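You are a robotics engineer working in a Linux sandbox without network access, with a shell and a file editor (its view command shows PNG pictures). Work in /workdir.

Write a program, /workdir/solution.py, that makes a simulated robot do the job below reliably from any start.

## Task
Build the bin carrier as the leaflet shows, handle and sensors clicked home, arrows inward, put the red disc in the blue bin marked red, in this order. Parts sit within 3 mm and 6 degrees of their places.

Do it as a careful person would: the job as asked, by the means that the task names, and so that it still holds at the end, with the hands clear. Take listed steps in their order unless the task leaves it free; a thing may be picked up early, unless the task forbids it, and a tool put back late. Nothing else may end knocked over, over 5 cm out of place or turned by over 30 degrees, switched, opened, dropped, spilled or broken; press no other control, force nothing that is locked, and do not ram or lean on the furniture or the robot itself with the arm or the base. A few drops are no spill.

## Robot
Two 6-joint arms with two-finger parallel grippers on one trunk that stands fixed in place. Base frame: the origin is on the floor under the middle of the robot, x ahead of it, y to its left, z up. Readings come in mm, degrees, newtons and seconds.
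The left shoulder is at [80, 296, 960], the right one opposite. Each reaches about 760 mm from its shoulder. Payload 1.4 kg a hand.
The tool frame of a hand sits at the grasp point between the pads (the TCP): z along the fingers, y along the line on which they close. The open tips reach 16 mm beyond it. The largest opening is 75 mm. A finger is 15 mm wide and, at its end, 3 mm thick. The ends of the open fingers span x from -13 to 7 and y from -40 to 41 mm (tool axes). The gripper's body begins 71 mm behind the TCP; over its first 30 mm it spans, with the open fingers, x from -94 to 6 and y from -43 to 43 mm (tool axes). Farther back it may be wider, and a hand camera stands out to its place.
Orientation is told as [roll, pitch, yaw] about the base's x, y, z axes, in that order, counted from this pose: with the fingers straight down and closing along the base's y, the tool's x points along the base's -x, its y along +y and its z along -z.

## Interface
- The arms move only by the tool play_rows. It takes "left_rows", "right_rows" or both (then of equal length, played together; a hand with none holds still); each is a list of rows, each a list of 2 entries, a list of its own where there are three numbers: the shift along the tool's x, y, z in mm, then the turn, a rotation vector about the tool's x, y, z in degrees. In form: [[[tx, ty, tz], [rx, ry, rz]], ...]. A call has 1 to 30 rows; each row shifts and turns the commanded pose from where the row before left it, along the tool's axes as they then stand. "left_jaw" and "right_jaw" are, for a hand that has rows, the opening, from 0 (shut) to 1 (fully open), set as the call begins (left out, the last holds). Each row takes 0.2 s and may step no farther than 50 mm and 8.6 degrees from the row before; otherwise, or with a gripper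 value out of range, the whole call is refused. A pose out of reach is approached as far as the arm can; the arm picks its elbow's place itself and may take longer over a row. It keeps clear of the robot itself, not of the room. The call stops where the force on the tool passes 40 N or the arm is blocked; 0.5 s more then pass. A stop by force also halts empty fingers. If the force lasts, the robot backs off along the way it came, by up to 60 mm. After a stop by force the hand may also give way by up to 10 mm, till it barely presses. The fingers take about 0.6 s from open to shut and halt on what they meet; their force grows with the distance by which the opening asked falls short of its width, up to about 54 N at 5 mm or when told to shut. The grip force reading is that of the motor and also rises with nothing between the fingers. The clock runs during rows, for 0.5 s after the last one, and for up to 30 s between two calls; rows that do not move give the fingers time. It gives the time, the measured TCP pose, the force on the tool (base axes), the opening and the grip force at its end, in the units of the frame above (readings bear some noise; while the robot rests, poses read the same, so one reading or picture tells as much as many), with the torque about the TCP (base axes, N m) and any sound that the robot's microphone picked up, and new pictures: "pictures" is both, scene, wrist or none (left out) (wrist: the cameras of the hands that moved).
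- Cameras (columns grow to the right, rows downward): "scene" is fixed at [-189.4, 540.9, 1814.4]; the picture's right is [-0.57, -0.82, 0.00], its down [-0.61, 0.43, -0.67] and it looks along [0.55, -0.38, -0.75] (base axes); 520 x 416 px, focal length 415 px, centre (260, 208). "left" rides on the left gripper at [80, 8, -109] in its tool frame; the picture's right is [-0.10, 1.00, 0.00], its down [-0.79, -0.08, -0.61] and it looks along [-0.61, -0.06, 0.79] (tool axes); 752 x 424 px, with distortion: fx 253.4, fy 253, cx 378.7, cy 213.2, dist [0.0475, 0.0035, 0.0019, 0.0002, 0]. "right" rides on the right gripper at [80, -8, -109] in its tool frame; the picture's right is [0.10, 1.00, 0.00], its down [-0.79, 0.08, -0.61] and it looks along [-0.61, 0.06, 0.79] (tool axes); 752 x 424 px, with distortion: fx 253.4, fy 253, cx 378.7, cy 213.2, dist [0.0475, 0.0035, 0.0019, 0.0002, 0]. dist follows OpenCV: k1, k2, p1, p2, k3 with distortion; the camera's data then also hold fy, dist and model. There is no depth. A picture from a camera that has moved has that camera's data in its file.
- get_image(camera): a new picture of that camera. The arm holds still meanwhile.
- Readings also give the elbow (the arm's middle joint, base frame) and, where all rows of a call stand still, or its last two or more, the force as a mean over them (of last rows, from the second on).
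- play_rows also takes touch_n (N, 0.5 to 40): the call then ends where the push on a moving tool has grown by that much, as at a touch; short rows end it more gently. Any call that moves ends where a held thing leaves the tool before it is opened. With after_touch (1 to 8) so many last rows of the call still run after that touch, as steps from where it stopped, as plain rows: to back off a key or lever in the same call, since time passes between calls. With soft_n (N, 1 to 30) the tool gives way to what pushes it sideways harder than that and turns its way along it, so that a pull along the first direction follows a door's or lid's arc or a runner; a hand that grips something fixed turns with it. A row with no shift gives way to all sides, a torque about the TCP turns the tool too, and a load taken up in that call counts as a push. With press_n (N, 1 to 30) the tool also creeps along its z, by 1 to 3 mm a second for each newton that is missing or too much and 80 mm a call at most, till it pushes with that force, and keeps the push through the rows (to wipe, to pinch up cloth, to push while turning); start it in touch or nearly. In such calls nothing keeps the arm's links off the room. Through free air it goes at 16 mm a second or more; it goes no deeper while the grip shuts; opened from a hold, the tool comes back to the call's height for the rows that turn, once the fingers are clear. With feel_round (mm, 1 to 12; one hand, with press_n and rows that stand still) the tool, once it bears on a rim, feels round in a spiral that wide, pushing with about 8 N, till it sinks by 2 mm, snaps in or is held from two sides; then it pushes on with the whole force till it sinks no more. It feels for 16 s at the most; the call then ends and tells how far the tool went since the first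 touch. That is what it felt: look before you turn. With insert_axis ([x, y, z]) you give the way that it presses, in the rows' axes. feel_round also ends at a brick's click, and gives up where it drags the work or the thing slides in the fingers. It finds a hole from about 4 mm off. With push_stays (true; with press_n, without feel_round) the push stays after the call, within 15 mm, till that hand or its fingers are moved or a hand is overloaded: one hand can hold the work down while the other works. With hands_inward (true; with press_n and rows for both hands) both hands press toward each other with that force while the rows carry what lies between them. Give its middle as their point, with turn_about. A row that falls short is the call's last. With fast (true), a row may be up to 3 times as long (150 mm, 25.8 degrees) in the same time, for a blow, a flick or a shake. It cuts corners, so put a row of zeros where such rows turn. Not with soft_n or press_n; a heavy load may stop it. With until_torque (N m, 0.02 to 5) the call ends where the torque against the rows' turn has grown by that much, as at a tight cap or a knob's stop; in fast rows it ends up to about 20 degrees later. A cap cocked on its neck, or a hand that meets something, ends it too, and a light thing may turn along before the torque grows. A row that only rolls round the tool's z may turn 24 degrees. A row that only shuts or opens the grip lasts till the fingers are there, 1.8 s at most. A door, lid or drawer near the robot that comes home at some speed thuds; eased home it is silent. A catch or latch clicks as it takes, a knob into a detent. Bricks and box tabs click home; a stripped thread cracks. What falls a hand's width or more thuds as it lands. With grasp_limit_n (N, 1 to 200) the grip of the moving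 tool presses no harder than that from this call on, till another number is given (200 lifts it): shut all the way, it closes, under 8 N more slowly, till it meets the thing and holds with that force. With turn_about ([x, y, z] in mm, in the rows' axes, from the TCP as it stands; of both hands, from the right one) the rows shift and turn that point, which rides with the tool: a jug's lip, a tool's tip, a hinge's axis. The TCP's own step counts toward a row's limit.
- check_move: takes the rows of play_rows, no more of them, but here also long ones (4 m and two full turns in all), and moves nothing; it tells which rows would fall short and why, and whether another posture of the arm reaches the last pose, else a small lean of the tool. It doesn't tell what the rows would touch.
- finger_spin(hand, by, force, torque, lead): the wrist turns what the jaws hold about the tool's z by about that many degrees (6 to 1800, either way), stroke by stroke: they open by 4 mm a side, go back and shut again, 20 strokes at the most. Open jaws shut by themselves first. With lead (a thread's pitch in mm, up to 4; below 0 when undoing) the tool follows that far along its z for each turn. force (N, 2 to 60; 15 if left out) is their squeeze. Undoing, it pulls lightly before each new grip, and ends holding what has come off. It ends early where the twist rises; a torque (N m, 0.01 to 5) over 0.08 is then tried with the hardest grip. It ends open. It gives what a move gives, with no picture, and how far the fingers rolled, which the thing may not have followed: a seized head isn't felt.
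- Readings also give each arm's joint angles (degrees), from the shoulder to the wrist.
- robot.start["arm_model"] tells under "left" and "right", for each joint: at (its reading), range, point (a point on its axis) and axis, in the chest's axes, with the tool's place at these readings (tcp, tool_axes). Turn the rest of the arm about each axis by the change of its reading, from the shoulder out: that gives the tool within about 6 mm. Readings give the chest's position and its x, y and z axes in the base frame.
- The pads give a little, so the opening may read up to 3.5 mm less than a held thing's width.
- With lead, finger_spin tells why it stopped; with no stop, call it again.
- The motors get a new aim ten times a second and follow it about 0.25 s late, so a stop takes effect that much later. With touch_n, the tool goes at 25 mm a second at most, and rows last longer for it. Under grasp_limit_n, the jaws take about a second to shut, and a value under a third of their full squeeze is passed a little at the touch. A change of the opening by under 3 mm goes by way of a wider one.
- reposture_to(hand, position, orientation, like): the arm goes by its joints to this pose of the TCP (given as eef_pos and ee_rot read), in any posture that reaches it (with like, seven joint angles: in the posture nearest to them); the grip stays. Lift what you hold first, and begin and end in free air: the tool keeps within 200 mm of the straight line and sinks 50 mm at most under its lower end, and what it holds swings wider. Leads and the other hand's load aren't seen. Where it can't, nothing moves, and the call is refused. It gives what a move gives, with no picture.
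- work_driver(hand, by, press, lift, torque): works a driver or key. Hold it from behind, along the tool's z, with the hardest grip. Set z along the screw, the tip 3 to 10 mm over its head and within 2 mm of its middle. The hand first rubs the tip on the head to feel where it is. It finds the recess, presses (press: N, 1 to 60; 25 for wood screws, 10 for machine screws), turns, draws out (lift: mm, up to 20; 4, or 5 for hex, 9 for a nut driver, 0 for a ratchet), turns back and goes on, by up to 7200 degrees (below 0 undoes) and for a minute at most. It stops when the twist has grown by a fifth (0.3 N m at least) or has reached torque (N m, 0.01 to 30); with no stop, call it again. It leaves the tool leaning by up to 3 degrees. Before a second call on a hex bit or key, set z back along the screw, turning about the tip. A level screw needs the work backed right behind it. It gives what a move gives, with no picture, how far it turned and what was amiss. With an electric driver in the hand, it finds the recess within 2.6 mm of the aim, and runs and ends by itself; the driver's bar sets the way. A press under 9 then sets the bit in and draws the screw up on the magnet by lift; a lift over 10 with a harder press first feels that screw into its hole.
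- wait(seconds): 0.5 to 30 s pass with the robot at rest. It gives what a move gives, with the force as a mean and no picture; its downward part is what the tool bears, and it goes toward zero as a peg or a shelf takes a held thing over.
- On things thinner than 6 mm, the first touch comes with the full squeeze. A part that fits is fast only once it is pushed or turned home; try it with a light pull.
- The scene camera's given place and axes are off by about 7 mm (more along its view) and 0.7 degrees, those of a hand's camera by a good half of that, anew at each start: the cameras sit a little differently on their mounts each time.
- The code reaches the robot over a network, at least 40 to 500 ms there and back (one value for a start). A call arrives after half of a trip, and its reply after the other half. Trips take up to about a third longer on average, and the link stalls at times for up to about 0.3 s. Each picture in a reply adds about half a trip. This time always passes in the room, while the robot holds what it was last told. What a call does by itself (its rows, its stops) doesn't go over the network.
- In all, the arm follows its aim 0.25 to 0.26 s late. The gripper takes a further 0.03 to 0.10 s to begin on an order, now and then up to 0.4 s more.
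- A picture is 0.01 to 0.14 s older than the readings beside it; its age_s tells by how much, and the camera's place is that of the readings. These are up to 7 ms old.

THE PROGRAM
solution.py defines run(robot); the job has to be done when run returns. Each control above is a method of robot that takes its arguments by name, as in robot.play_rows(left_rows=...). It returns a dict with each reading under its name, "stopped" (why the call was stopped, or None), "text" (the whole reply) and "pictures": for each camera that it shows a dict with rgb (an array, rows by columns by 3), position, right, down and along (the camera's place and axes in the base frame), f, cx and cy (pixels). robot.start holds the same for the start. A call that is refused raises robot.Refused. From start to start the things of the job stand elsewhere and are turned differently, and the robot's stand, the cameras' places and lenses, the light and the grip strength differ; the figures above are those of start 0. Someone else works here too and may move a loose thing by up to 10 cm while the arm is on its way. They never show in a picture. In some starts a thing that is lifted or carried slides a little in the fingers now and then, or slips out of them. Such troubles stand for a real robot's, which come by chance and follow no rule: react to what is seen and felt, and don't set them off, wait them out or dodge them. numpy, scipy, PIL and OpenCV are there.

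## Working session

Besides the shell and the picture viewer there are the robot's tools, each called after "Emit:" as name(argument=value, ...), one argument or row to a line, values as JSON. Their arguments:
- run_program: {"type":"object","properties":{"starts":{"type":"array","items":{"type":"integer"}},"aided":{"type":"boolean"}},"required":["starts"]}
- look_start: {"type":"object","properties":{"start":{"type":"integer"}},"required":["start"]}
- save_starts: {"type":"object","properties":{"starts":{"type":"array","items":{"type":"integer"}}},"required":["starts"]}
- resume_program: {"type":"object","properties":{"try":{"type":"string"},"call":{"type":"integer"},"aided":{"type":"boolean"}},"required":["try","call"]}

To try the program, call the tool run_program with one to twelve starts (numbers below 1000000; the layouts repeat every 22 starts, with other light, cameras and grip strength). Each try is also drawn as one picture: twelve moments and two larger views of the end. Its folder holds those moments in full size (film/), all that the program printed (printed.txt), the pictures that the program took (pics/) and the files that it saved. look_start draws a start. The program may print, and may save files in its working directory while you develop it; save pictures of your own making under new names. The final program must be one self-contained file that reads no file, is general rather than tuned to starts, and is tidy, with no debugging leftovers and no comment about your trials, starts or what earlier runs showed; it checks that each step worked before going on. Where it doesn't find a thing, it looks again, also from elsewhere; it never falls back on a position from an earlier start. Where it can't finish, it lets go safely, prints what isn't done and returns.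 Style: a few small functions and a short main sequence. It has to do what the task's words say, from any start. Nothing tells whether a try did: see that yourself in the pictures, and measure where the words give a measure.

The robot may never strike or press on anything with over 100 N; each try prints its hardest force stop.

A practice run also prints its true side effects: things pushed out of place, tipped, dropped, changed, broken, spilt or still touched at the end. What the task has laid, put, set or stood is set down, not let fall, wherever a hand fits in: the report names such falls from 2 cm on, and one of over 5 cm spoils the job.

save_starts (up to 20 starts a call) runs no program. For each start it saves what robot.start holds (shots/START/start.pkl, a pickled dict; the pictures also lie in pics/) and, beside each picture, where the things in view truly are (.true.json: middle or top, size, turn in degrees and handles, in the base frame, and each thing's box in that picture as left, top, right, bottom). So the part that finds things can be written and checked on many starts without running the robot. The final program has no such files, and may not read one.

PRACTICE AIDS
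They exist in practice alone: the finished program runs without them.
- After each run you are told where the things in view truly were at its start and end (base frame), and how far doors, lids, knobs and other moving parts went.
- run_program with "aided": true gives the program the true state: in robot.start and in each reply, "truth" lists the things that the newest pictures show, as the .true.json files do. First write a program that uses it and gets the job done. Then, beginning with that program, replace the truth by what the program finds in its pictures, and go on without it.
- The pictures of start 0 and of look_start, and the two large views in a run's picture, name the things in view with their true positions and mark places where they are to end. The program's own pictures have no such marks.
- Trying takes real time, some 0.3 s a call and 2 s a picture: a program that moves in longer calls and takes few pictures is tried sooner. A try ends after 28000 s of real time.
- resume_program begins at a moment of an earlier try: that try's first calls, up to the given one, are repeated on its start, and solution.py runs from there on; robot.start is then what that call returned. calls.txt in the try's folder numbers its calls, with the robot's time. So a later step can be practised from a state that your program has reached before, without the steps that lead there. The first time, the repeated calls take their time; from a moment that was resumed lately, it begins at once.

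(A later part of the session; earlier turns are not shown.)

View /workdir/pics/a.png

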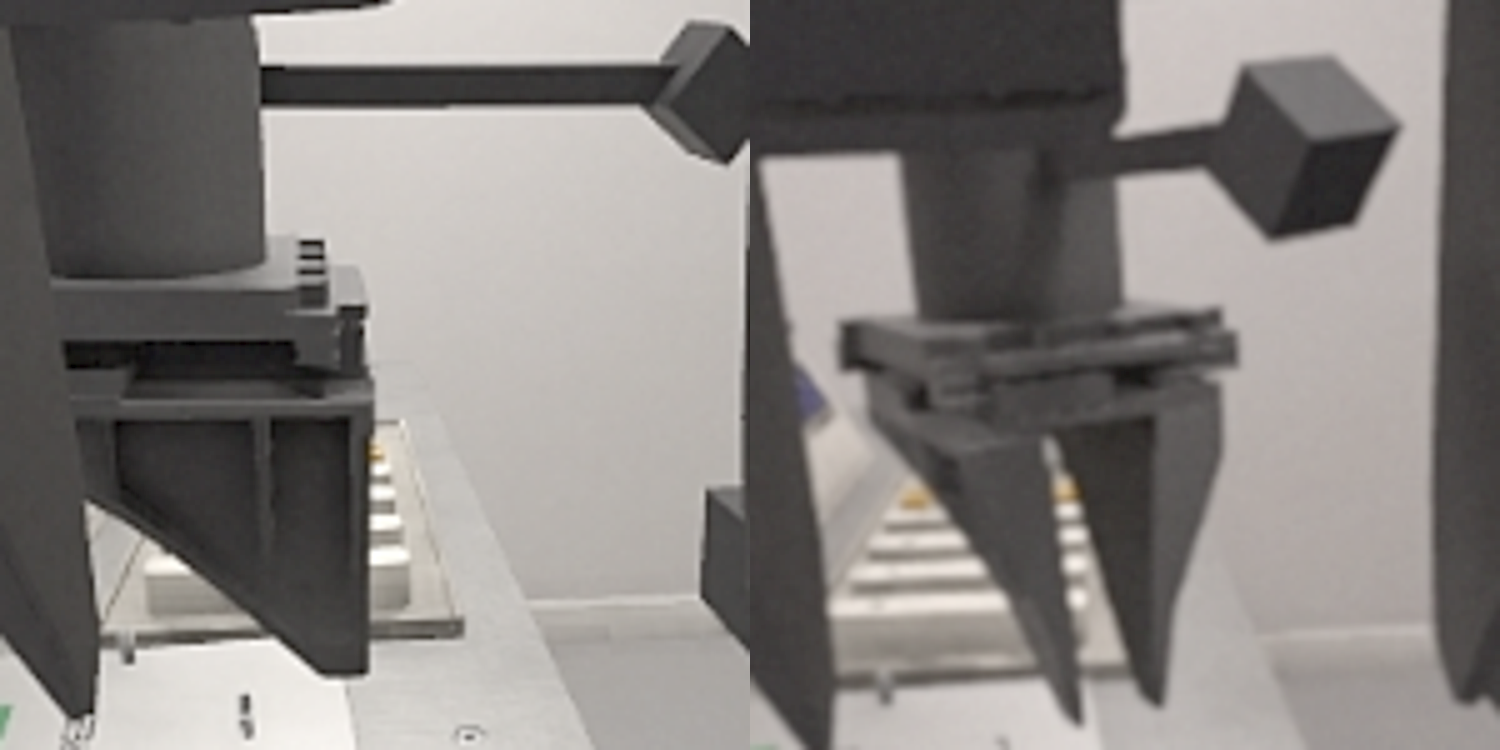

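```bash
cd /workdir; mkdir -p src; cat > src/10_base.py <<'E'
"""Builds the bin carrier of the leaflet and lays the red disc in the red bin.

Every part is found by fitting its edges in the hand cameras' pictures, and is
steered onto its place by comparing it with the plate in the same picture.
Units: mm, degrees, newtons. Poses are 4 x 4 matrices in the base frame.
"""
import itertools

import cv2
import numpy as np
from scipy.spatial import ConvexHull
from scipy.spatial.transform import Rotation

inv, norm = np.linalg.inv, np.linalg.norm


class Trouble(Exception):
    """A step did not work."""


# ---------------------------------------------------------------- poses

def frame(x=0, y=0, z=0, roll=0, pitch=0, yaw=0):
    pose = np.eye(4)
    pose[:3, :3] = Rotation.from_euler("xyz", [roll, pitch, yaw], degrees=True).as_matrix()
    pose[:3, 3] = x, y, z
    return pose


def tool(x, y, z, lean=0, yaw=0, roll=0):
    """A hand's pose: fingers down, leaning away from the camera by `lean`."""
    return frame(x, y, z, roll, -lean, yaw) @ np.diag([-1.0, 1, -1, 1])


def nudged(pose, shift=(0, 0, 0), turn=(0, 0, 0)):
    """The pose shifted, and turned about its own origin, in base axes."""
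    out = pose.copy()
    out[:3, :3] = Rotation.from_rotvec(turn, degrees=True).as_matrix() @ pose[:3, :3]
    out[:3, 3] += shift
    return out


def raised(pose, height):
    return nudged(pose, (0, 0, height))


def gap(start, end):
    """The shift and the turn that nudge one pose into another."""
    turn = Rotation.from_matrix(end[:3, :3] @ start[:3, :3].T).as_rotvec(degrees=True)
    return end[:3, 3] - start[:3, 3], turn


def apply(pose, points):
    return np.asarray(points, float) @ pose[:3, :3].T + pose[:3, 3]


def yaw_of(pose):
    return np.degrees(np.arctan2(pose[1, 0], pose[0, 0]))


def tilt_of(pose):
    return np.degrees(np.arccos(np.clip(pose[2, 2], -1, 1)))


def unit(vectors):
    return vectors / (norm(vectors, axis=-1, keepdims=True) + 1e-9)


E
cat > src/20_shape.py <<'E'
# ---------------------------------------------------------------- shapes

GREY = np.ones(3) / 3
COLOURS = {"red": (1, -.5, -.5), "green": (-1, 1, 0), "blue": (-.5, -.5, 1), "yellow": (.5, .5, -1),
           "white": GREY, "black": -GREY, "steel": (0, 0, 0)}


class Solid:
    """A convex piece of one colour, with sample points along its edges."""

    def __init__(self, corners, colour, step=3.0, hides=True, creases=False, on="steel"):
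        corners = np.array(corners, float)
        hull = ConvexHull(corners)
        self.planes = np.unique(hull.equations.round(5), axis=0) if hides else np.zeros((0, 4))
        self.contrast = np.subtract(COLOURS[colour], COLOURS[on])
        rows = []
        for face, neighbours in enumerate(hull.neighbors if step else []):
            for k, other in enumerate(neighbours):
                one, two = hull.equations[[face, other], :3]
                a, b = corners[np.delete(hull.simplices[face], k)]
                if face < other and one @ two < 0.9999 and norm(b - a) > 0.5:
                    count = int(np.ceil(norm(b - a) / step))
                    rows += [np.r_[a + (b - a) * (i + .5) / count, unit(b - a), one, two, self.contrast,
                                   creases and one @ two < 0.3] for i in range(count)]
        self.samples = np.array(rows).reshape(-1, 16)


def prism(outline, low, high):
    return [(x, y, z) for x, y in outline for z in (low, high)]


def box(xs, ys, zs):
    return list(itertools.product(xs, ys, zs))


def circle(x, y, radius, count=12):
    angles = np.arange(count) * 2 * np.pi / count
    return np.c_[x + radius * np.cos(angles), y + radius * np.sin(angles)]


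def rounded(half_x, half_y, radius, y=0):
    """The outline of a rectangle with round corners."""
    return [(sx * (half_x - radius + radius * np.cos(a)), y + sy * (half_y - radius + radius * np.sin(a)))
            for sx in (-1, 1) for sy in (-1, 1) for a in np.radians([0, 45, 90])]


def mark(outline, z, colour, on="steel", step=2.0):
    """A flat mark on a level face."""
    return Solid(prism(outline, z, z + 0.05), colour, step, hides=False, on=on)


def stripe(x, y, half_x=8, half_y=30):
    return list(itertools.product((x - half_x, x + half_x), (y - half_y, y + half_y)))


E
cat > src/30_models.py <<'E'
BENCH, TRAY, DECK = 850.0, 856.0, 858.0
BAYS = {"red": 125.0, "white": 0.0, "green": -125.0}
GUIDE_X, GUIDE_YS, SENSOR_X, HANDLE_X, SLOT_X = 10.0, (-187.5, -62.5, 62.5, 187.5), -68.0, -92.0, 88.0


def plate_shape():
    solids = [Solid(box((-102, 102), (-200, 200), (-8, 0)), "steel", 8, hides=False, creases=True)]
    solids += [mark(stripe(18, y), 0, colour) for colour, y in BAYS.items()]
    solids += [Solid(box((80, 96), (side * 160, side * 178), (0, 44)), "black") for side in (-1, 1)]
    pins = [(GUIDE_X + dx, y, 3, 12) for y in GUIDE_YS for dx in (-35, 35)]
    pins += [(SENSOR_X, y + dy, 2, 7) for y in BAYS.values() for dy in (-9, 9)]
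    pins += [(HANDLE_X, y, 3, 9) for y in (-45, 45)]
    return solids + [Solid(prism(circle(x, y, r), 0, h), "black", 2, hides=False) for x, y, r, h in pins]


def hand_shape(width):
    solids = [Solid(box((-94, 7), (-44, 44), (-130, -68)), "black", 0)]
    tip = [(6, 0, 16), (6, 2.5, 16), (-6, 0, 16), (-6, 2.5, 16), (6, 0, -8), (6, 7, -8), (-32, 0, -8), (-32, 7, -8)]
    root = tip[4:] + [(6, 4, -66), (6, 25, -66), (-70, 2, -42), (-70, 18, -42), (-94, 4, -66), (-94, 25, -66)]
    for side, corners in itertools.product((-1, 1), (tip, root)):
        solids.append(Solid([(x, side * (y + width / 2), z) for x, y, z in corners], "black", 2))
    return solids


E
cat > src/40_vision.py <<'E'
# ---------------------------------------------------------------- vision

FIXED = (1e-3,) * 6


class Body:
    """A shape at a pose; `doubt` is how far off the pose may be (x, y, z, and turns about them)."""

    def __init__(self, name, solids, pose=None, doubt=FIXED):
        self.name, self.solids, self.pose, self.doubt = name, solids, pose, doubt
        self.samples = np.vstack([solid.samples for solid in solids])
        self.support, self.seen = 0.0, 0


class View:
    """A hand camera's picture without distortion; `pose` is that of the hand which took it."""

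    def __init__(self, picture, pose, mount, width, doubt=FIXED):
        self.pose, self.mount, self.doubt = pose, mount, doubt
        self.hand = hand_shape(width)
        self.lens = np.array([[picture["f"], 0, picture["cx"]], [0, picture["fy"], picture["cy"]], [0, 0, 1]])
        rgb = picture["rgb"].astype(np.float32)
        size = rgb.shape[1::-1]
        u, v = cv2.initUndistortRectifyMap(self.lens, np.array(picture["dist"], float), None, self.lens,
                                           size, cv2.CV_32FC1)
        self.rgb = cv2.remap(rgb, u, v, cv2.INTER_CUBIC, borderMode=cv2.BORDER_REPLICATE)
        self.valid = ((u > 2) & (v > 2) & (u < size[0] - 3) & (v < size[1] - 3)).astype(np.float32)
        self.smooth = cv2.GaussianBlur(self.rgb, (0, 0), 0.7)

    def eye(self):
        return self.pose @ self.mount

    def project(self, points):
        local = apply(inv(self.eye()), points)
        return (local / np.maximum(local[..., 2:], 1e-2))[..., :2] @ self.lens[:2, :2] + self.lens[:2, 2]

    def hits(self, points, things):
        """For each solid of (pose, solids) things: how far along the sight lines it begins, and its colour."""
        eye, entries, colours = self.eye()[:3, 3], [], []
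        for pose, solids in things:
            start, rays = apply(inv(pose), eye), (points - eye) @ pose[:3, :3]
            for solid in (solid for solid in solids if len(solid.planes)):
                slope = solid.planes[:, :3] @ rays.T + 1e-9
                cross = -(solid.planes[:, :3] @ start + solid.planes[:, 3])[:, None] / slope
                enter, leave = np.where(slope < 0, cross, 0).max(0), np.where(slope > 0, cross, np.inf).min(0)
                entries.append(np.where(enter < leave, enter, np.inf))
                colours.append(solid.contrast)
        return np.array(entries), np.array(colours)


def lookup(image, pixels):
    pixels = np.clip(pixels, -9, 9999).astype(np.float32)
    return cv2.remap(image, pixels[..., 0], pixels[..., 1], cv2.INTER_LINEAR)


def visible_edges(view, body, others):
    """The edge samples that should show: point on the body, outward normal in the picture, contrast."""
    spot, along, one, two, contrast, crease = np.split(body.samples, [3, 6, 9, 12, 15], axis=1)
    eye = apply(inv(body.pose), view.eye()[:3, 3])
    sight = spot - eye
    front_one, front_two = (sight * one).sum(1) < 0, (sight * two).sum(1) < 0
    rim = front_one != front_two
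    outward = unit(np.cross(sight, along))
    outward *= np.sign((outward * (one + two)).sum(1, keepdims=True) + 1e-9)
    beside = spot + outward * norm(sight, axis=1, keepdims=True) * 0.01
    points = apply(body.pose, spot)
    keep = rim | (front_one & front_two & (crease[:, 0] > 0))
    keep &= lookup(view.valid, view.project(points)[None])[0] > 0.99
    keep = np.flatnonzero(keep)
    things = [(other.pose, other.solids) for other in others] + [(view.pose, view.hand)]
    entries, colours = view.hits(apply(body.pose, np.r_[spot[keep], beside[keep]]), things)
    direct, past = np.split(entries, 2, axis=1)
    alike = unit(colours) @ unit(contrast[keep]).T > 0.99
    hidden = (direct < 0.998) | (rim[keep] & ((past < 0.93) | (alike & (past < np.inf))))
    keep = keep[~hidden.any(0)]
    pixels = view.project(points[keep])
    normal = unit(view.project(apply(body.pose, spot[keep] + along[keep] * 0.1)) - pixels)[:, ::-1] * (1, -1)
    normal *= np.sign((normal * (view.project(apply(body.pose, beside[keep])) - pixels)).sum(1, keepdims=True))
    return spot[keep], normal, contrast[keep] * rim[keep, None]


def seek_edges(view, pixels, normal, contrast, reach):
    """For each sample: the offset along its normal of the likeliest edge, and how clear that is (0 to 1)."""
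    steps = np.arange(-reach - 2, reach + 3)
    line = pixels[:, None] + normal[:, None] * steps[:, None]
    side = normal[:, None, ::-1] * (1, -1)
    strip = sum(lookup(view.smooth, line + side * k) for k in (-1, 0, 1)) / 3
    fall = strip[:, :-2] - strip[:, 2:]
    signed = np.einsum("nsc,nc->ns", fall, contrast)
    strength = np.where(contrast.any(1)[:, None], signed, np.abs(fall).mean(2))
    before, here, after = strength[:, :-2], strength[:, 1:-1], strength[:, 2:]
    clear = np.where((here >= before) & (here > after), np.maximum(here - 2, 0), 0)
    clear /= 8 + 0.08 * strip[:, 2:-2].mean(2)
    best = (np.sqrt(clear) * np.exp(-(steps[2:-2] / (reach + 1)) ** 2)).argmax(1)
    at = np.arange(len(best)), best
    bend = np.minimum(before[at] - 2 * here[at] + after[at], -1e-6)
    return steps[2:-2][best] + np.clip((before[at] - after[at]) / (2 * bend), -.5, .5), np.tanh(clear[at])


def edge_equations(view, body, edges, reach):
    """Weighted linear equations that pull the body's edges onto those of the picture."""
    spot, normal, contrast = edges
    points = apply(body.pose, spot)
    pixels = view.project(points)
    offset, clear = seek_edges(view, pixels, normal, contrast, reach)
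    slope = np.stack([((view.project(points + 0.01 * axis) - pixels) * normal).sum(1) * 100
                      for axis in np.eye(3)], axis=1)
    by_body, by_view = (np.c_[slope, np.radians(np.cross(points - thing.pose[:3, 3], slope))]
                        for thing in (body, view))
    return by_body, -by_view, offset, clear


def fit(views, bodies, others=(), reach=12):
    """Moves views and bodies, within their doubts, till the edges agree; notes each body's support."""
    things = list(views) + list(bodies)
    first = [thing.pose for thing in things]
    stiffness = np.concatenate([thing.doubt for thing in things]) ** -2.0
    pairs = list(itertools.product(range(len(views)), range(len(views), len(things))))
    for count, reach in enumerate([r for r in (24, 24, 18, 12, 12, 8, 6, 4, 3, 2, 2) if r <= reach]):
        if count % 2 == 0:
            edges = [visible_edges(things[i], things[j], list(bodies) + list(others)) for i, j in pairs]
        rows = [np.zeros((0, len(stiffness) + 3))]
        for (i, j), found in zip(pairs, edges):
            if len(found[0]):
                block = np.zeros((len(found[0]), len(stiffness) + 3))
                block[:, 6 * j:6 * j + 6], block[:, 6 * i:6 * i + 6], block[:, -3], block[:, -2] = \
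                    edge_equations(things[i], things[j], found, reach)
                block[:, -1] = j
                rows.append(block)
        rows = np.vstack(rows)
        slopes, offset, clear, owner = rows[:, :-3], rows[:, -3], rows[:, -2], rows[:, -1]
        back = np.concatenate([np.concatenate(gap(thing.pose, pose)) for thing, pose in zip(things, first)])
        left = offset
        for spread in (0.7 * reach, 0.35 * reach, 0.25 * reach):
            weighted = slopes.T * clear / (1 + (left / spread) ** 2) / (0.5 * reach) ** 2
            step = np.linalg.solve(weighted @ slopes + np.diag(stiffness), weighted @ offset + stiffness * back)
            left = offset - slopes @ step
        for thing, change in zip(things, step.reshape(-1, 2, 3)):
            thing.pose = nudged(thing.pose, *change)
    for j, body in enumerate(bodies, len(views)):
        body.seen = int(((owner == j) & (np.abs(left) < 1.2) & (clear > 0.25)).sum())
        body.support = body.seen / max((owner == j).sum(), 1)


E
cat > dev/tools.py <<'E'
import pickle,glob,time,sys,os
for f in sorted(glob.glob('/workdir/src/*.py')): exec(compile(open(f).read(),f,'exec'))
np.set_printoptions(precision=1, suppress=True, linewidth=200)
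def load(run): return {s['name']:s for s in pickle.load(open(f'/workdir/runs/{run}/shots.pkl','rb'))}
def nominal(side):
    s=1 if side=='left' else -1
    z=unit(np.array([-0.609,-0.060*s,0.791])); x=np.array([-0.0985*s,0.995,0]); x=unit(x-z*(x@z))
    M=np.eye(4); M[:3,:3]=np.c_[x,np.cross(z,x),z]; M[:3,3]=80.2,7.9*s,-108.7; return M
def read_pose(s):
    T=np.eye(4);T[:3,:3]=s['R'];T[:3,3]=s['p'];return T
def mkview(s,mount=None,doubt=FIXED): return View(s['pic'],read_pose(s),nominal(s['side']) if mount is None else mount,s['w'],doubt)
def draw(view,bodies,sc=2,crop=None,others=()):
    im=cv2.resize((255*(np.clip(view.rgb,0,255)/255)**0.75).astype(np.uint8),None,fx=sc,fy=sc,interpolation=cv2.INTER_CUBIC)
    for b in bodies:
        spot,n,c=visible_edges(view,b,list(bodies)+list(others))
        if not len(spot): continue
        px=view.project(apply(b.pose,spot)); off,cl=seek_edges(view,px,n,c,2)
        for p,o,k in zip(px,off,cl):
            cv2.circle(im,tuple(np.round(((p+.5)*sc-.5)*16).astype(int)),12 if sc>1 else 4,(0,255,0) if abs(o)<1.2 and k>.25 else (255,0,255),-1,cv2.LINE_AA,4)
    im=im[::-1,::-1,::-1]
    if crop: im=im[crop[1]*sc:(crop[1]+crop[3])*sc,crop[0]*sc:(crop[0]+crop[2])*sc]
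    return np.ascontiguousarray(im)
def sheet(ims,cols,out='/workdir/pics/a.png'):
    ims=list(ims)
    while len(ims)%cols: ims.append(ims[0]*0)
    cv2.imwrite(out,np.vstack([np.hstack(ims[i:i+cols]) for i in range(0,len(ims),cols)]))
RUNS=['006_start1','006_start6','006_start13','006_start14']
E
cat > dev/t3.py <<'E'
exec(open('dev/tools.py').read())
ims=[]
for run in RUNS:
    S=load(run)
    for n in ('tray5','hand1'):
        v=mkview(S[n]); h=Body('hand',v.hand,v.pose.copy(),(6,6,6,.4,.4,.4)); v.hand=[]
        t=time.time(); fit([v],[h],reach=24); fit([v],[h],reach=12)
        d=inv(v.pose)@h.pose; print(run,n,*gap(np.eye(4),d),h.support,time.time()-t)
        ims.append(draw(v,[h],2,(130,0,500,270)))
sheet([ims[i] for i in (0,3,4,5)],2)
E
python3 dev/t3.py
```

```text
006_start1 tray5 [ 3.6  3.5 -0.2] [ 0.  -1.  -0.3] 0.5283018867924528 0.03771495819091797
006_start1 hand1 [ 0.7 -2.6 -4.9] [-0.3 -0.3  0.4] 0.3936651583710407 0.030852556228637695
006_start6 tray5 [ 1.2  0.5 -4. ] [-0.6 -1.5 -0.3] 0.4305555555555556 0.030074596405029297
006_start6 hand1 [ 0.5 -1.6 -0.5] [-0.9 -1.1  0.6] 0.37962962962962965 0.03135323524475098
006_start13 tray5 [ 2.9 -1.1 -2.3] [-0.2 -1.7 -0.2] 0.5023474178403756 0.03058004379272461
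006_start13 hand1 [-5.3 -1.2  3.2] [ 0.1 -0.7  0.3] 0.4611872146118721 0.03040480613708496
006_start14 tray5 [ 2.7 -1.9 -2. ] [-0.4 -1.7  0.2] 0.4413145539906103 0.029308557510375977
006_start14 hand1 [ 2.2 -2.4 -3.8] [ 0.1 -1.   0.2] 0.3767441860465116 0.030669450759887695
```

View /workdir/pics/a.png

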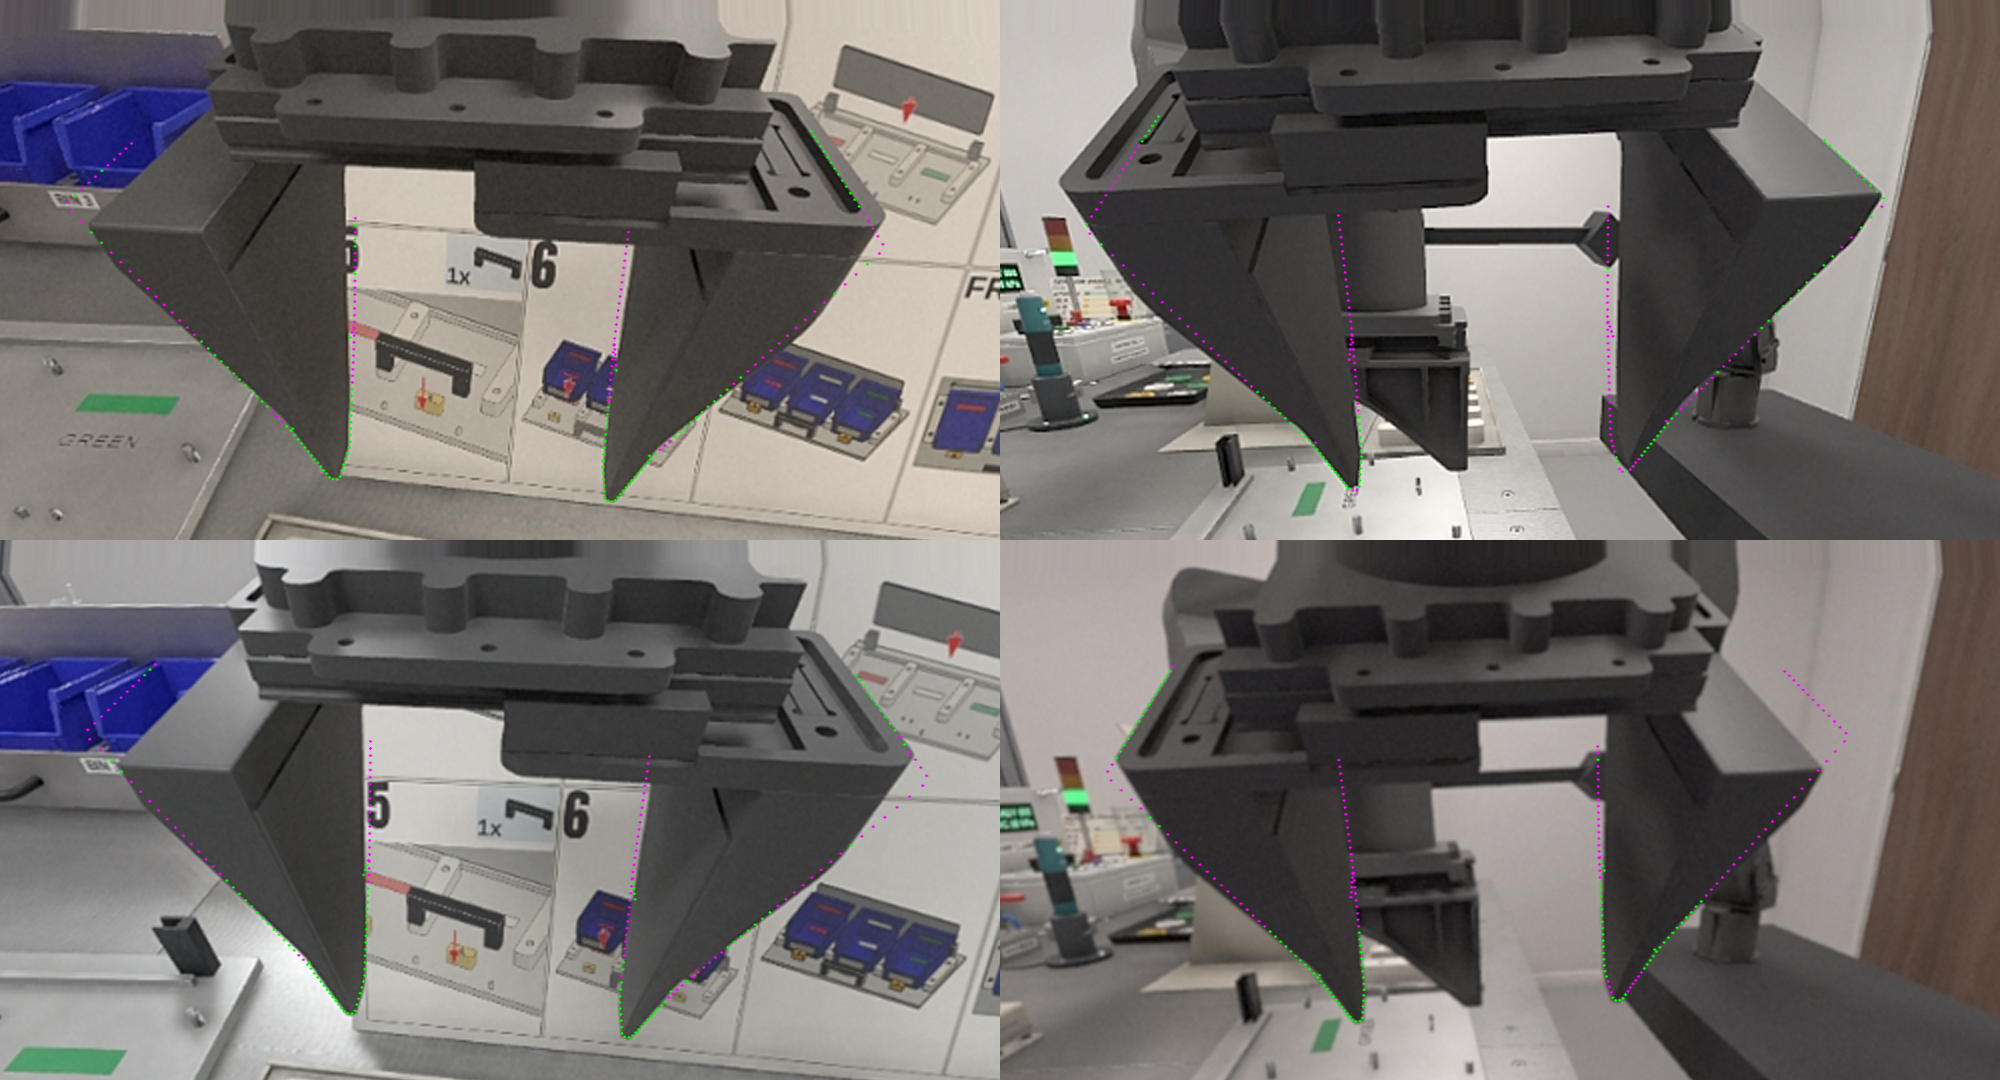

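```bash
cd /workdir; cat >> dev/tools.py <<'E'
from scipy.spatial import cKDTree
def refine(builder,P,items,reaches=(6,6,4,3,2,2),prior=3.0,free=None):
    """items: dicts view,pose,doubt,key,others. builder(P,key)->solids"""
    names=free or list(P); P0=dict(P)
    for it in items: it.setdefault('pose0',it['pose'].copy())
    for reach in reaches:
        keys={it.get('key') for it in items}
        base={k:builder(P,k) for k in keys}; pert={k:[builder({**P,n:P[n]+.2},k) for n in names] for k in keys}
        H=np.eye(len(names))/prior**2; g=np.array([P0[n]-P[n] for n in names])/prior**2; keepi=[]; sup=[];rs=[]
        for it in items:
            v=it['view'];k=it.get('key');oth=it.get('others',[]);b=Body('b',base[k],it['pose'],it['doubt'])
            e=visible_edges(v,b,[b]+oth)
            if len(e[0])<10: continue
            A,_,off,cl=edge_equations(v,b,e,reach); px=v.project(apply(b.pose,e[0])); J=[]
            for sol in pert[k]:
                b2=Body('b',sol,b.pose); e2=visible_edges(v,b2,[b2]+oth)
                d,i=cKDTree(np.c_[e2[0],e2[1]*10]).query(np.c_[e[0],e[1]*10])
                j=((v.project(apply(b.pose,e2[0]))[i]-px)*e[1]).sum(1)/.2; J.append(np.where((d<2.5)&(abs(j)<6),j,0))
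            J=np.array(J).T; w=cl/(1+(off/(.35*reach))**2)/(.5*reach)**2
            K=np.array(it['doubt'],float)**-2; Hp=(A.T*w)@A+np.diag(K); gp=(A.T*w)@off+K*np.concatenate(gap(b.pose,it['pose0'])); C=(A.T*w)@J
            H+=(J.T*w)@J-C.T@np.linalg.solve(Hp,C); g+=(J.T*w)@off-C.T@np.linalg.solve(Hp,gp); keepi.append((it,Hp,gp,C)); sup.append(((abs(off)<1.2)&(cl>.25)).mean()); rs.append(np.median(abs(off[cl>.25])) if (cl>.25).any() else 9)
        d=np.linalg.solve(H,g)
        for n,x in zip(names,d): P[n]+=x
        for it,Hp,gp,C in keepi: it['pose']=nudged(it['pose'],*np.linalg.solve(Hp,gp-C@d).reshape(2,3))
    print('support',np.mean(sup).round(2),'resid',np.median(rs).round(2),{n:round(float(P[n]),2) for n in names})
    return P
E
cat > dev/t4.py <<'E'
exec(open('dev/tools.py').read())
P=dict(o0=2.5,o1=5,o2=11,o3=19.5,f1=0,f2=1,f3=3,t=-7)
def B(P,w):
    secs=[(16,P['o0'],P['t'],0),(0,P['o1'],-25,P['f1']),(-20,P['o2'],-48,P['f2']),(-42,P['o3'],-85,P['f3'])]
    rings=[[(6,f+.5,z),(6,o,z),(x,f,z),(x,o,z)] for z,o,x,f in secs]
    out=[Solid(box((-94,7),(-44,44),(-130,-63)),'black',0)]
    for s in (-1,1):
        for a,b in zip(rings,rings[1:]): out.append(Solid([(x,s*(y+w/2),z) for x,y,z in a+b],'black',2))
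    return out
items=[]
def add(v,w):
    v.hand=[];h=Body('h',B(P,w),v.pose.copy(),(6,6,6,.1,.1,.1)); fit([v],[h],reach=24)
    items.append(dict(view=v,pose=h.pose,pose0=v.pose.copy(),doubt=(3,3,3,.3,.3,.3),key=w))
for run in RUNS:
    S=load(run)
    for n in ('tray5','tray1','hand1','tray4','lp2','lp1'):
        add(mkview(S[n]),S[n]['w'])
for f in glob.glob('shots/*/start.pkl'):
    d=pickle.load(open(f,'rb'))
    for s in ('left','right'):
        T=frame(*d[s+'_eef_pos'],*d[s+'_ee_rot'])@np.diag([-1.,1,-1,1]); add(View(d['pictures'][s],T,nominal(s),75),75)
refine(B,P,items[:24])
for it in items:
    v=it['view'];h=Body('h',B(P,it['key']),v.pose.copy(),(6,6,6,.3,.3,.3)); fit([v],[h],reach=24); it['g']=np.concatenate(gap(np.eye(4),inv(v.pose)@h.pose)); it['s']=h.support
for it in items[:12]: print(it['g'],round(it['s'],2))
G=np.array([it['g'] for it in items[24:] if it['s']>.6]);print(len(G),G.mean(0),G.std(0),np.round([it['s'] for it in items[24:]],1))
E
python3 dev/t4.py
```

```text
support 0.66 resid 0.41 {'o0': 3.02, 'o1': 5.33, 'o2': 11.19, 'o3': 21.0, 'f1': 0.86, 'f2': 2.83, 'f3': 8.03, 't': -6.19}
[ 3.6  3.7 -2.   0.   0.1 -0.1] 0.68
[ 3.6  3.7 -1.8  0.   0.1 -0.1] 0.68
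[-0.9 -2.3 -3.5  0.4 -0.  -0.2] 0.46
[ 2.6  3.7  0.2 -0.   0.  -0.5] 0.78
[-1.9 -2.2 -1.3  0.5  0.1  0.3] 0.7
[-3.3 -2.4  1.1  0.4  0.1  0.4] 0.74
[ 1.2  0.7 -5.9 -0.  -0.   0. ] 0.62
[ 1.1  0.7 -5.9  0.  -0.   0. ] 0.63
[ 1.8 -2.1 -6.5  0.2  0.  -0. ] 0.48
[ 0.1  0.6 -3.8 -0.2  0.1 -0.5] 0.76
[ 0.2 -2.2 -2.9  0.1  0.2  0.3] 0.7
[-0.5 -2.3 -1.5  0.1  0.1  0.3] 0.73
38 [ 0.4 -0.9 -2.3  0.  -0.1 -0. ] [3.  2.5 3.5 0.2 0.1 0.1] [0.7 0.7 0.7 0.6 0.6 0.7 0.7 0.7 0.7 0.7 0.7 0.7 0.7 0.7 0.8 0.7 0.7 0.6 0.7 0.7 0.7 0.7 0.7 0.7 0.6 0.7 0.7 0.7 0.7 0.7 0.6 0.7 0.7 0.6 0.7 0.6 0.7 0.6]
```

```bash
cd /workdir; python3 - <<'E'
s=open('dev/tools.py').read()
a=s.index('def refine(')
s=s[:a]+'''def refine(builder,P,items,reaches=(6,6,4,3,2,2),prior=3.0,free=None):
    """items: dicts views=[(view,key)],pose,doubt,others. builder(P,key)->solids"""
    names=free or list(P); P0=dict(P)
    for it in items:
        it.setdefault('pose0',it['pose'].copy())
        if 'views' not in it: it['views']=[(it['view'],it.get('key'))]
    for reach in reaches:
        keys={k for it in items for _,k in it['views']}
        base={k:builder(P,k) for k in keys}; pert={k:[builder({**P,n:P[n]+.2},k) for n in names] for k in keys}
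        H=np.eye(len(names))/prior**2; g=np.array([P0[n]-P[n] for n in names])/prior**2; keepi=[]; sup=[];rs=[]
        for it in items:
            K=np.array(it['doubt'],float)**-2; Hp=np.diag(K); gp=K*np.concatenate(gap(it['pose'],it['pose0'])); C=np.zeros((6,len(names)))
            for v,k in it['views']:
                oth=it.get('others',[]);b=Body('b',base[k],it['pose'],it['doubt'])
                e=visible_edges(v,b,[b]+oth)
                if len(e[0])<10: continue
                A,_,off,cl=edge_equations(v,b,e,reach); px=v.project(apply(b.pose,e[0])); J=[]
                for sol in pert[k]:
                    b2=Body('b',sol,b.pose); e2=visible_edges(v,b2,[b2]+oth)
                    d,i=cKDTree(np.c_[e2[0],e2[1]*10]).query(np.c_[e[0],e[1]*10])
                    j=((v.project(apply(b.pose,e2[0]))[i]-px)*e[1]).sum(1)/.2; J.append(np.where((d<4.5)&(abs(j)<6),j,0))
                J=np.array(J).T; w=cl/(1+(off/(.35*reach))**2)/(.5*reach)**2
                Hp=Hp+(A.T*w)@A; gp=gp+(A.T*w)@off; C+=(A.T*w)@J; H+=(J.T*w)@J; g+=(J.T*w)@off
                sup.append(((abs(off)<1.2)&(cl>.25)).mean()); rs.append(np.median(abs(off[cl>.25])) if (cl>.25).any() else 9)
            H-=C.T@np.linalg.solve(Hp,C); g-=C.T@np.linalg.solve(Hp,gp); keepi.append((it,Hp,gp,C))
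        d=np.linalg.solve(H,g)
        for n,x in zip(names,d): P[n]+=x
        for it,Hp,gp,C in keepi: it['pose']=nudged(it['pose'],*np.linalg.solve(Hp,gp-C@d).reshape(2,3))
    print('support',np.mean(sup).round(2),'resid',np.median(rs).round(2),{n:round(float(P[n]),2) for n in names})
    return P
'''
open('dev/tools.py','w').write(s)
E
cat > dev/t4.py <<'E'
exec(open('dev/tools.py').read())
P={'o0': 3.02, 'o1': 5.33, 'o2': 11.19, 'o3': 21.0,'f0':0, 'f1': 0.86, 'f2': 2.83, 'f3': 8.03, 't': -6.19,'k':0,'n0':.5}
def B(P,w):
    secs=[(16,P['o0'],P['t'],P['f0'],P['n0']),(0,P['o1'],-25,P['f1'],1),(-20,P['o2'],-48,P['f2'],2),(-42,P['o3'],-85,P['f3'],4)]
    rings=[[(6,n,z),(6,o,z),(x,f,z),(x,o,z)] for z,o,x,f,n in secs]
    out=[Solid(box((-94,7),(-44,44),(-130,-63)),'black',0)]
    for s in (-1,1):
        for a,b in zip(rings,rings[1:]): out.append(Solid([(x,s*(y+w/2+P['k']*w/75),z) for x,y,z in a+b],'black',2))
    return out
items=[]
for run in RUNS+['004_start0']:
    S=load(run)
    for ns in ((('tray5','tray1','tray4','tray3','rp0','rp1','rp2'),('bins1','hand1','lp0','lp2','lp1')) if '006' in run else [[f'{s}j{w}' for w in (75,50,30,15,0)] for s in 'rl']):
        vs=[(mkview(S[n]),S[n]['w']) for n in ns]
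        for v,w in vs: v.pose=np.eye(4); v.hand=[]
        h=Body('h',B(P,75),np.eye(4),(6,6,6,.1,.1,.1)); fit([vs[0][0]],[h],reach=24)
        items.append(dict(views=vs,pose=h.pose,pose0=np.eye(4),doubt=(3,3,3,.3,.3,.3)))
refine(B,P,items);refine(B,P,items)
for it in items:
    v,w=it['views'][0];h=Body('h',B(P,w),np.eye(4),(6,6,6,.3,.3,.3)); fit([v],[h],reach=24)
    print(*gap(np.eye(4),it['pose']),*gap(np.eye(4),h.pose),round(h.support,2))
G=[]
for f in glob.glob('shots/*/start.pkl'):
    d=pickle.load(open(f,'rb'))
    for s in ('left','right'):
        v=View(d['pictures'][s],np.eye(4),nominal(s),75);v.hand=[];h=Body('h',B(P,75),np.eye(4),(6,6,6,.3,.3,.3)); fit([v],[h],reach=24); G.append(np.r_[np.concatenate(gap(np.eye(4),h.pose)),h.support*100])
G=np.array(G);print(G.mean(0),G.std(0),G.min(0),G.max(0))
E
python3 dev/t4.py
```

```text
support 0.64 resid 0.47 {'o0': 2.33, 'o1': 4.56, 'o2': 10.33, 'o3': 20.28, 'f0': -0.22, 'f1': 0.39, 'f2': 2.21, 'f3': 6.98, 't': -8.93, 'k': 1.28, 'n0': -0.55}
support 0.65 resid 0.44 {'o0': 2.35, 'o1': 4.64, 'o2': 10.19, 'o3': 20.15, 'f0': -0.2, 'f1': 0.34, 'f2': 2.18, 'f3': 6.84, 't': -9.1, 'k': 2.14, 'n0': -0.51}
[0.9 3.9 3.6] [-0.2  0.3 -0.7] [0.7 4.2 3.7] [-0.   0.1 -0.1] 0.7
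[-3.7 -2.5  1.7] [0.6 0.1 0.4] [-3.9 -2.7  1.9] [ 0.3 -0.1 -0.1] 0.72
[-1.6  0.7 -0.7] [-0.4  0.1 -0.7] [-1.8  1.  -0.6] [-0.1  0.1 -0.1] 0.66
[-1.1 -2.4 -0.9] [0.2 0.1 0.3] [-1.3 -2.5 -0.7] [ 0.1 -0.  -0. ] 0.63
[-0.6 -0.7  3.8] [-0.1  0.  -0.4] [-0.7 -0.6  3.6] [ 0.1  0.  -0.1] 0.68
[-8.8 -1.7  9.4] [-0.1  0.1  0.4] [-8.8 -1.8  9.3] [-0.1 -0.  -0. ] 0.66
[-0.2 -1.7  1.6] [-0.3 -0.1 -0.2] [-0.4 -1.6  1.7] [-0.1 -0.1  0.1] 0.7
[-1.7 -2.7  2.8] [-0.1  0.1  0.3] [-1.9 -2.7  3.2] [-0.1  0.1  0.1] 0.75
[-0.9  0.3 -1. ] [-0.3  0.3 -0.5] [-1.2  0.5 -0.9] [-0.1  0.1 -0.1] 0.72
[1.7 0.2 0.6] [-0.   0.1  0.6] [1.4 0.  0.5] [-0.1 -0.   0.1] 0.73
[-2.6 -0.9  3.3  0.  -0.  -0.  70.5] [3.1 2.8 3.8 0.2 0.1 0.1 2.9] [-9.  -6.5 -5.5 -0.5 -0.2 -0.2 65.7] [ 5.3  5.3 11.7  0.5  0.1  0.2 76.6]
```

```bash
cd /workdir; sed -i "s/^P={.*/P={'o0': 2.35, 'o1': 4.64, 'o2': 10.19, 'o3': 20.15, 'f0': -0.2, 'f1': 0.34, 'f2': 2.18, 'f3': 6.84, 't': -9.1, 'k': 0, 'n0': -0.51}/; s/^refine(B,P,items);refine(B,P,items)/for _ in range(2): refine(B,P,items,free=[k for k in P if k!='k'])/" dev/t4.py; python3 dev/t4.py
```

```text
support 0.63 resid 0.5 {'o0': 2.27, 'o1': 4.46, 'o2': 10.34, 'o3': 20.16, 'f0': -0.19, 'f1': 0.51, 'f2': 2.25, 'f3': 8.52, 't': -8.27, 'n0': -0.45}
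support 0.63 resid 0.51 {'o0': 2.29, 'o1': 4.47, 'o2': 10.25, 'o3': 19.98, 'f0': -0.15, 'f1': 0.54, 'f2': 2.27, 'f3': 8.32, 't': -7.92, 'n0': -0.36}
[ 4.7  3.3 -2.7] [-0.3 -0.  -0.7] [ 4.8  3.5 -3.3] [-0.  -0.  -0.1] 0.68
[ 0.3 -1.9 -4.6] [ 0.7 -0.3  0.5] [ 0.3 -2.1 -4.7] [ 0.4 -0.2 -0.1] 0.68
[ 2.3  0.2 -6.9] [-0.4 -0.2 -0.7] [ 2.4  0.5 -7.2] [-0.1 -0.2 -0.1] 0.62
[ 2.9 -1.8 -7.1] [ 0.2 -0.2  0.4] [ 2.8 -1.9 -7.1] [ 0.1 -0.1 -0. ] 0.64
[ 3.3 -1.1 -2.6] [-0.1 -0.3 -0.5] [ 3.5 -1.  -3.3] [ 0.1 -0.2 -0.1] 0.69
[-4.3 -1.2  2.3] [-0.  -0.3  0.4] [-4.1 -1.4  1.6] [-0.  -0.1 -0.1] 0.66
[ 3.7 -2.  -4.7] [-0.3 -0.4 -0.2] [ 3.7 -2.  -4.8] [-0.2 -0.2  0.1] 0.66
[ 2.3 -2.1 -3.5] [-0.  -0.2  0.3] [ 2.2 -2.2 -3.5] [-0.1 -0.1  0.1] 0.73
[ 2.9 -0.1 -7. ] [-0.3  0.  -0.5] [ 2.9  0.1 -7.3] [-0.1 -0.  -0.1] 0.68
[ 5.4  0.6 -5.5] [ 0.  -0.2  0.6] [ 5.4  0.4 -5.8] [-0.1 -0.2  0.1] 0.71
[ 1.7 -0.8 -3.5  0.  -0.2 -0.  67.7] [3.  2.4 3.5 0.2 0.1 0.1 3.3] [ -4.4  -5.7 -11.7  -0.6  -0.4  -0.2  59.9] [ 9.1  4.6  4.2  0.5  0.   0.2 75. ]
```

```bash
cd /workdir; python3 - <<'E'
s=open('src/30_models.py').read()
s=s[:s.index('def hand_shape')]+'''def hand_shape(width):
    sections = [(16, -8, -0.4, -0.2, 2.3), (0, -25, 1, 0.4, 4.5), (-20, -48, 2, 2.2, 10.2),
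                (-42, -85, 4, 7.5, 20.1), (-72, -94, 4, 8, 26)]
    rings = [[(6, near, z), (6, back, z), (x, far, z), (x, back, z)] for z, x, near, far, back in sections]
    solids = [Solid(box((-94, 7), (-44, 44), (-130, -63)), "black", 0)]
    for side, k in itertools.product((-1, 1), range(4)):
        corners = [(x, side * (y + 0.512 * width), z) for x, y, z in rings[k] + rings[k + 1]]
        solids.append(Solid(corners, "black", 2 if k < 3 else 0))
    return solids


'''
open('src/30_models.py','w').write(s)
s=open('src/20_shape.py').read()
s=s.replace("        corners = np.array(corners, float)\n","        self.corners = corners = np.array(corners, float)\n")
open('src/20_shape.py','w').write(s)
E
cat > src/45_search.py <<'E'
def colour_map(view, colour):
    """How much each pixel has of a colour; the hand and the picture's rim count as plain."""
    light = view.smooth.mean(2) + 20
    amount = view.smooth @ np.float32(COLOURS[colour])
    amount = np.log(light) * np.sign(amount.sum()) if colour in ("white", "black") else amount / light
    free = view.valid.copy()
    for solid in view.hand:
        outline = cv2.convexHull(view.project(apply(view.pose, solid.corners)).astype(np.int32))
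        cv2.fillConvexPoly(free, outline, 0)
    free = cv2.erode(free, np.ones((7, 7)))
    return ((amount - np.median(amount[free > 0])) * free).astype(np.float32)


def candidates(view, sign, around, span, turns, count):
    """The poses near `around` at which the picture, seen from above, best shows a part's flat sign."""
    colour, height, patches = sign
    amount, cell = colour_map(view, colour), 1.5
    corners = np.vstack([outline for outline, _ in patches])
    low = corners.min(0) - 8
    template = np.zeros(((corners.max(0) + 8 - low) / cell).astype(int)[::-1] + 1, np.float32)
    for outline, value in patches:
        cv2.fillConvexPoly(template, cv2.convexHull(np.int32(np.round((outline - low) / cell))), value)
    template = cv2.GaussianBlur(template - template.mean(), (0, 0), 1)
    size = np.array(template.shape[::-1]) + int(2 * span / cell)
    peaks = []
    for turn in turns:
        pose = around @ frame(yaw=turn)
        plane = inv(view.eye()) @ pose @ frame(*(low - span), height)
        above = cv2.warpPerspective(amount, view.lens @ (plane[:3, [0, 1, 3]] * (cell, cell, 1)), size,
                                    flags=cv2.WARP_INVERSE_MAP | cv2.INTER_LINEAR)
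        match = np.maximum(cv2.matchTemplate(above, template, cv2.TM_CCORR), 0)
        match = np.sqrt(match) * np.maximum(cv2.matchTemplate(above, template, cv2.TM_CCOEFF_NORMED), 0)
        for row, column in np.argwhere((match == cv2.dilate(match, np.ones((9, 9)))) & (match > 0.3 * match.max())):
            peaks.append((match[row, column], pose, column * cell - span, row * cell - span))
    poses = []
    for _, pose, x, y in sorted(peaks, key=lambda peak: -peak[0])[:40 * count]:
        pose = pose @ frame(x, y)
        if all(norm(pose[:3, 3] - other[:3, 3]) > 12 for other in poses):
            poses.append(pose)
    return poses[:count]


E
cat > dev/t5.py <<'E'
exec(open('dev/tools.py').read())
P=dict(sx=18,sh=8,sw=30,gx=10,gd=35,gr=3,gh=12,gp=125,snx=-68,sd=9,sr=2,shh=7,hx=-92,hd=45,hr=3,hh=9,px0=80,px1=96,py0=160,py1=178,ph=44,th=8,ex=102,ey=200,sz=0)
def B(P,k=None):
    g=type('g',(),P)
    solids = [Solid(box((-g.ex, g.ex), (-g.ey, g.ey), (-g.th, 0)), "steel", 8.1, hides=False, creases=True)]
    solids += [mark(stripe(g.sx, y,g.sh,g.sw), g.sz, colour) for colour, y in BAYS.items()]
    solids += [Solid(box((g.px0, g.px1), (side * g.py0, side * g.py1), (0, g.ph)), "black") for side in (-1, 1)]
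    pins = [(g.gx + dx*g.gd, y*g.gp/125, g.gr, g.gh) for y in GUIDE_YS for dx in (-1, 1)]
    pins += [(g.snx, y + dy*g.sd, g.sr, g.shh) for y in BAYS.values() for dy in (-1, 1)]
    pins += [(g.hx, y*g.hd, g.hr, g.hh) for y in (-1, 1)]
    return solids + [Solid(prism(circle(x, y, r), 0, h), "black", 2, hides=False) for x, y, r, h in pins]
SIGN=('green',0,[(np.array(stripe(18,-125)),1),(np.array(stripe(18,125)),-1)])
items=[];sol=B(P)
for run in RUNS:
    S=load(run); tr=[t for t in S['rp0']['truth'] if 'plate' in t['name']][0]; T=frame(*tr['centre'][:2],DECK,yaw=tr['yaw']+90)
    for side,n0 in (('right','tray5'),('left','bins1')):
        v=mkview(S[n0]);v.pose=np.eye(4);h=Body('h',v.hand,np.eye(4),(6,6,6,.3,.3,.3));v.hand=[];fit([v],[h],reach=24); M=inv(h.pose)@nominal(side)
        for i in range(12):
            s=S[f'{side[0]}p{i}']; v=mkview(s,M,(10,10,6,4,4,4)); best=None;t=time.time()
            for c in candidates(v,SIGN,T,70,range(-10,11,2),3):
                v.pose=T@inv(c)@read_pose(s); b=Body('p',sol,T); fit([v],[b],reach=24); fit([v],[b],reach=12)
                if best is None or b.seen>best[0]: best=b.seen,b.support,v.pose
            v.pose=best[2]
            if run==RUNS[0] or best[1]<.5: print(run,s['name'],best[0],round(best[1],2),*gap(read_pose(s),v.pose),round(time.time()-t,2))
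            if best[1]>.5: items.append(dict(view=v,pose=T,doubt=(9,)*6,s=s,run=run,T=T))
refine(B,P,items,reaches=(4,3,2,2))
pickle.dump([(it['run'],it['s']['side'],read_pose(it['s']),it['T']@inv(it['pose'])@it['view'].pose,it['T']) for it in items],open('dev/cal.pkl','wb'))
sol=B(P)
sheet([draw(it['view'],[Body('p',sol,it['pose'])],2,(20,80,712,330)) for it in (items[3],items[-7])],1)
E
time python3 dev/t5.py
```

```text
006_start1 rp0 603 0.79 [ 1.5 -6.2 -2.6] [-2.1  1.9  0.8] 0.32
006_start1 rp1 522 0.8 [ 2.3 -7.8 -3.3] [-2.3  1.7  0.6] 0.22
006_start1 rp2 472 0.79 [ 0.8 -5.5 -4. ] [-1.8  2.2  1.1] 0.22
006_start1 rp3 549 0.8 [ 1.1 -7.9 -4. ] [-2.6  1.7  0.7] 0.23
006_start1 rp4 533 0.77 [ 1.7 -8.4 -5.8] [-3.1  1.1  0.6] 0.25
006_start1 rp5 540 0.81 [  2.5 -10.4  -5.5] [-3.4  0.8  0.8] 0.22
006_start1 rp6 152 0.47 [  9.8 -13.9 -13.4] [-4.2  0.6  0.9] 0.26
006_start1 rp7 421 0.78 [  4.1 -11.6  -4.4] [-2.5  1.1  0.9] 0.19
006_start1 rp8 425 0.78 [ 0.5 -7.5 -3.4] [-2.2  1.3  0.8] 0.21
006_start1 rp9 601 0.77 [-0.3 -5.  -4.4] [-2.   1.7  0.8] 0.25
006_start1 rp10 421 0.82 [ 0.5 -6.5 -6. ] [-1.7  1.9  0.6] 0.2
006_start1 rp11 580 0.79 [ 1.6 -7.7 -4.3] [-2.4  1.6  0.6] 0.22
006_start1 lp0 600 0.77 [-0.7  3.3 -2.6] [0.6 1.5 1.4] 0.22
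006_start1 lp1 525 0.77 [-0.4  4.3 -3.7] [0.6 1.4 1.4] 0.21
006_start1 lp2 524 0.76 [-2.5  1.6 -3.1] [0.3 1.8 1. ] 0.2
006_start1 lp3 557 0.75 [-0.4  4.4 -3.2] [0.6 1.8 1.3] 0.21
006_start1 lp4 530 0.78 [ 1.3  4.6 -5.2] [1.  1.7 1.2] 0.2
006_start1 lp5 457 0.79 [ 2.7  3.3 -5.8] [1.5 1.5 1.4] 0.19
006_start1 lp6 136 0.36 [ 14.9 -29.  -16.1] [ 2.9 -0.1  3.4] 0.18
006_start1 lp7 413 0.75 [-0.3  5.7 -4.1] [1.2 1.3 1.3] 0.18
006_start1 lp8 401 0.76 [-1.8  3.3 -4.7] [0.6 1.1 1.1] 0.18
006_start1 lp9 678 0.85 [-2.4  2.9 -4.1] [0.3 1.3 1.1] 0.23
006_start1 lp10 465 0.82 [-2.5  5.5 -5.5] [0.2 1.1 1.4] 0.19
006_start1 lp11 573 0.78 [ 0.   3.8 -3.7] [0.7 1.5 1.4] 0.22
006_start6 rp2 137 0.27 [-35.5 -65.7  21.2] [-3.7  0.   0.2] 0.18
006_start14 rp2 196 0.33 [ 36.4  35.3 -31.2] [  1.3 -12.4   1. ] 0.33
support 0.86 resid 0.2 {'sx': 18.77, 'sh': 7.95, 'sw': 30.19, 'gx': 10.74, 'gd': 35.28, 'gr': 2.98, 'gh': 10.88, 'gp': 125.0, 'snx': -66.85, 'sd': 9.08, 'sr': 1.88, 'shh': 5.31, 'hx': -91.05, 'hd': 45.36, 'hr': 2.91, 'hh': 8.06, 'px0': 83.93, 'px1': 94.97, 'py0': 158.65, 'py1': 179.28, 'ph': 39.34, 'th': 9.14, 'ex': 101.54, 'ey': 200.34, 'sz': 0.05}
real	1m1.110s
user	1m0.881s
sys	0m1.012s
```

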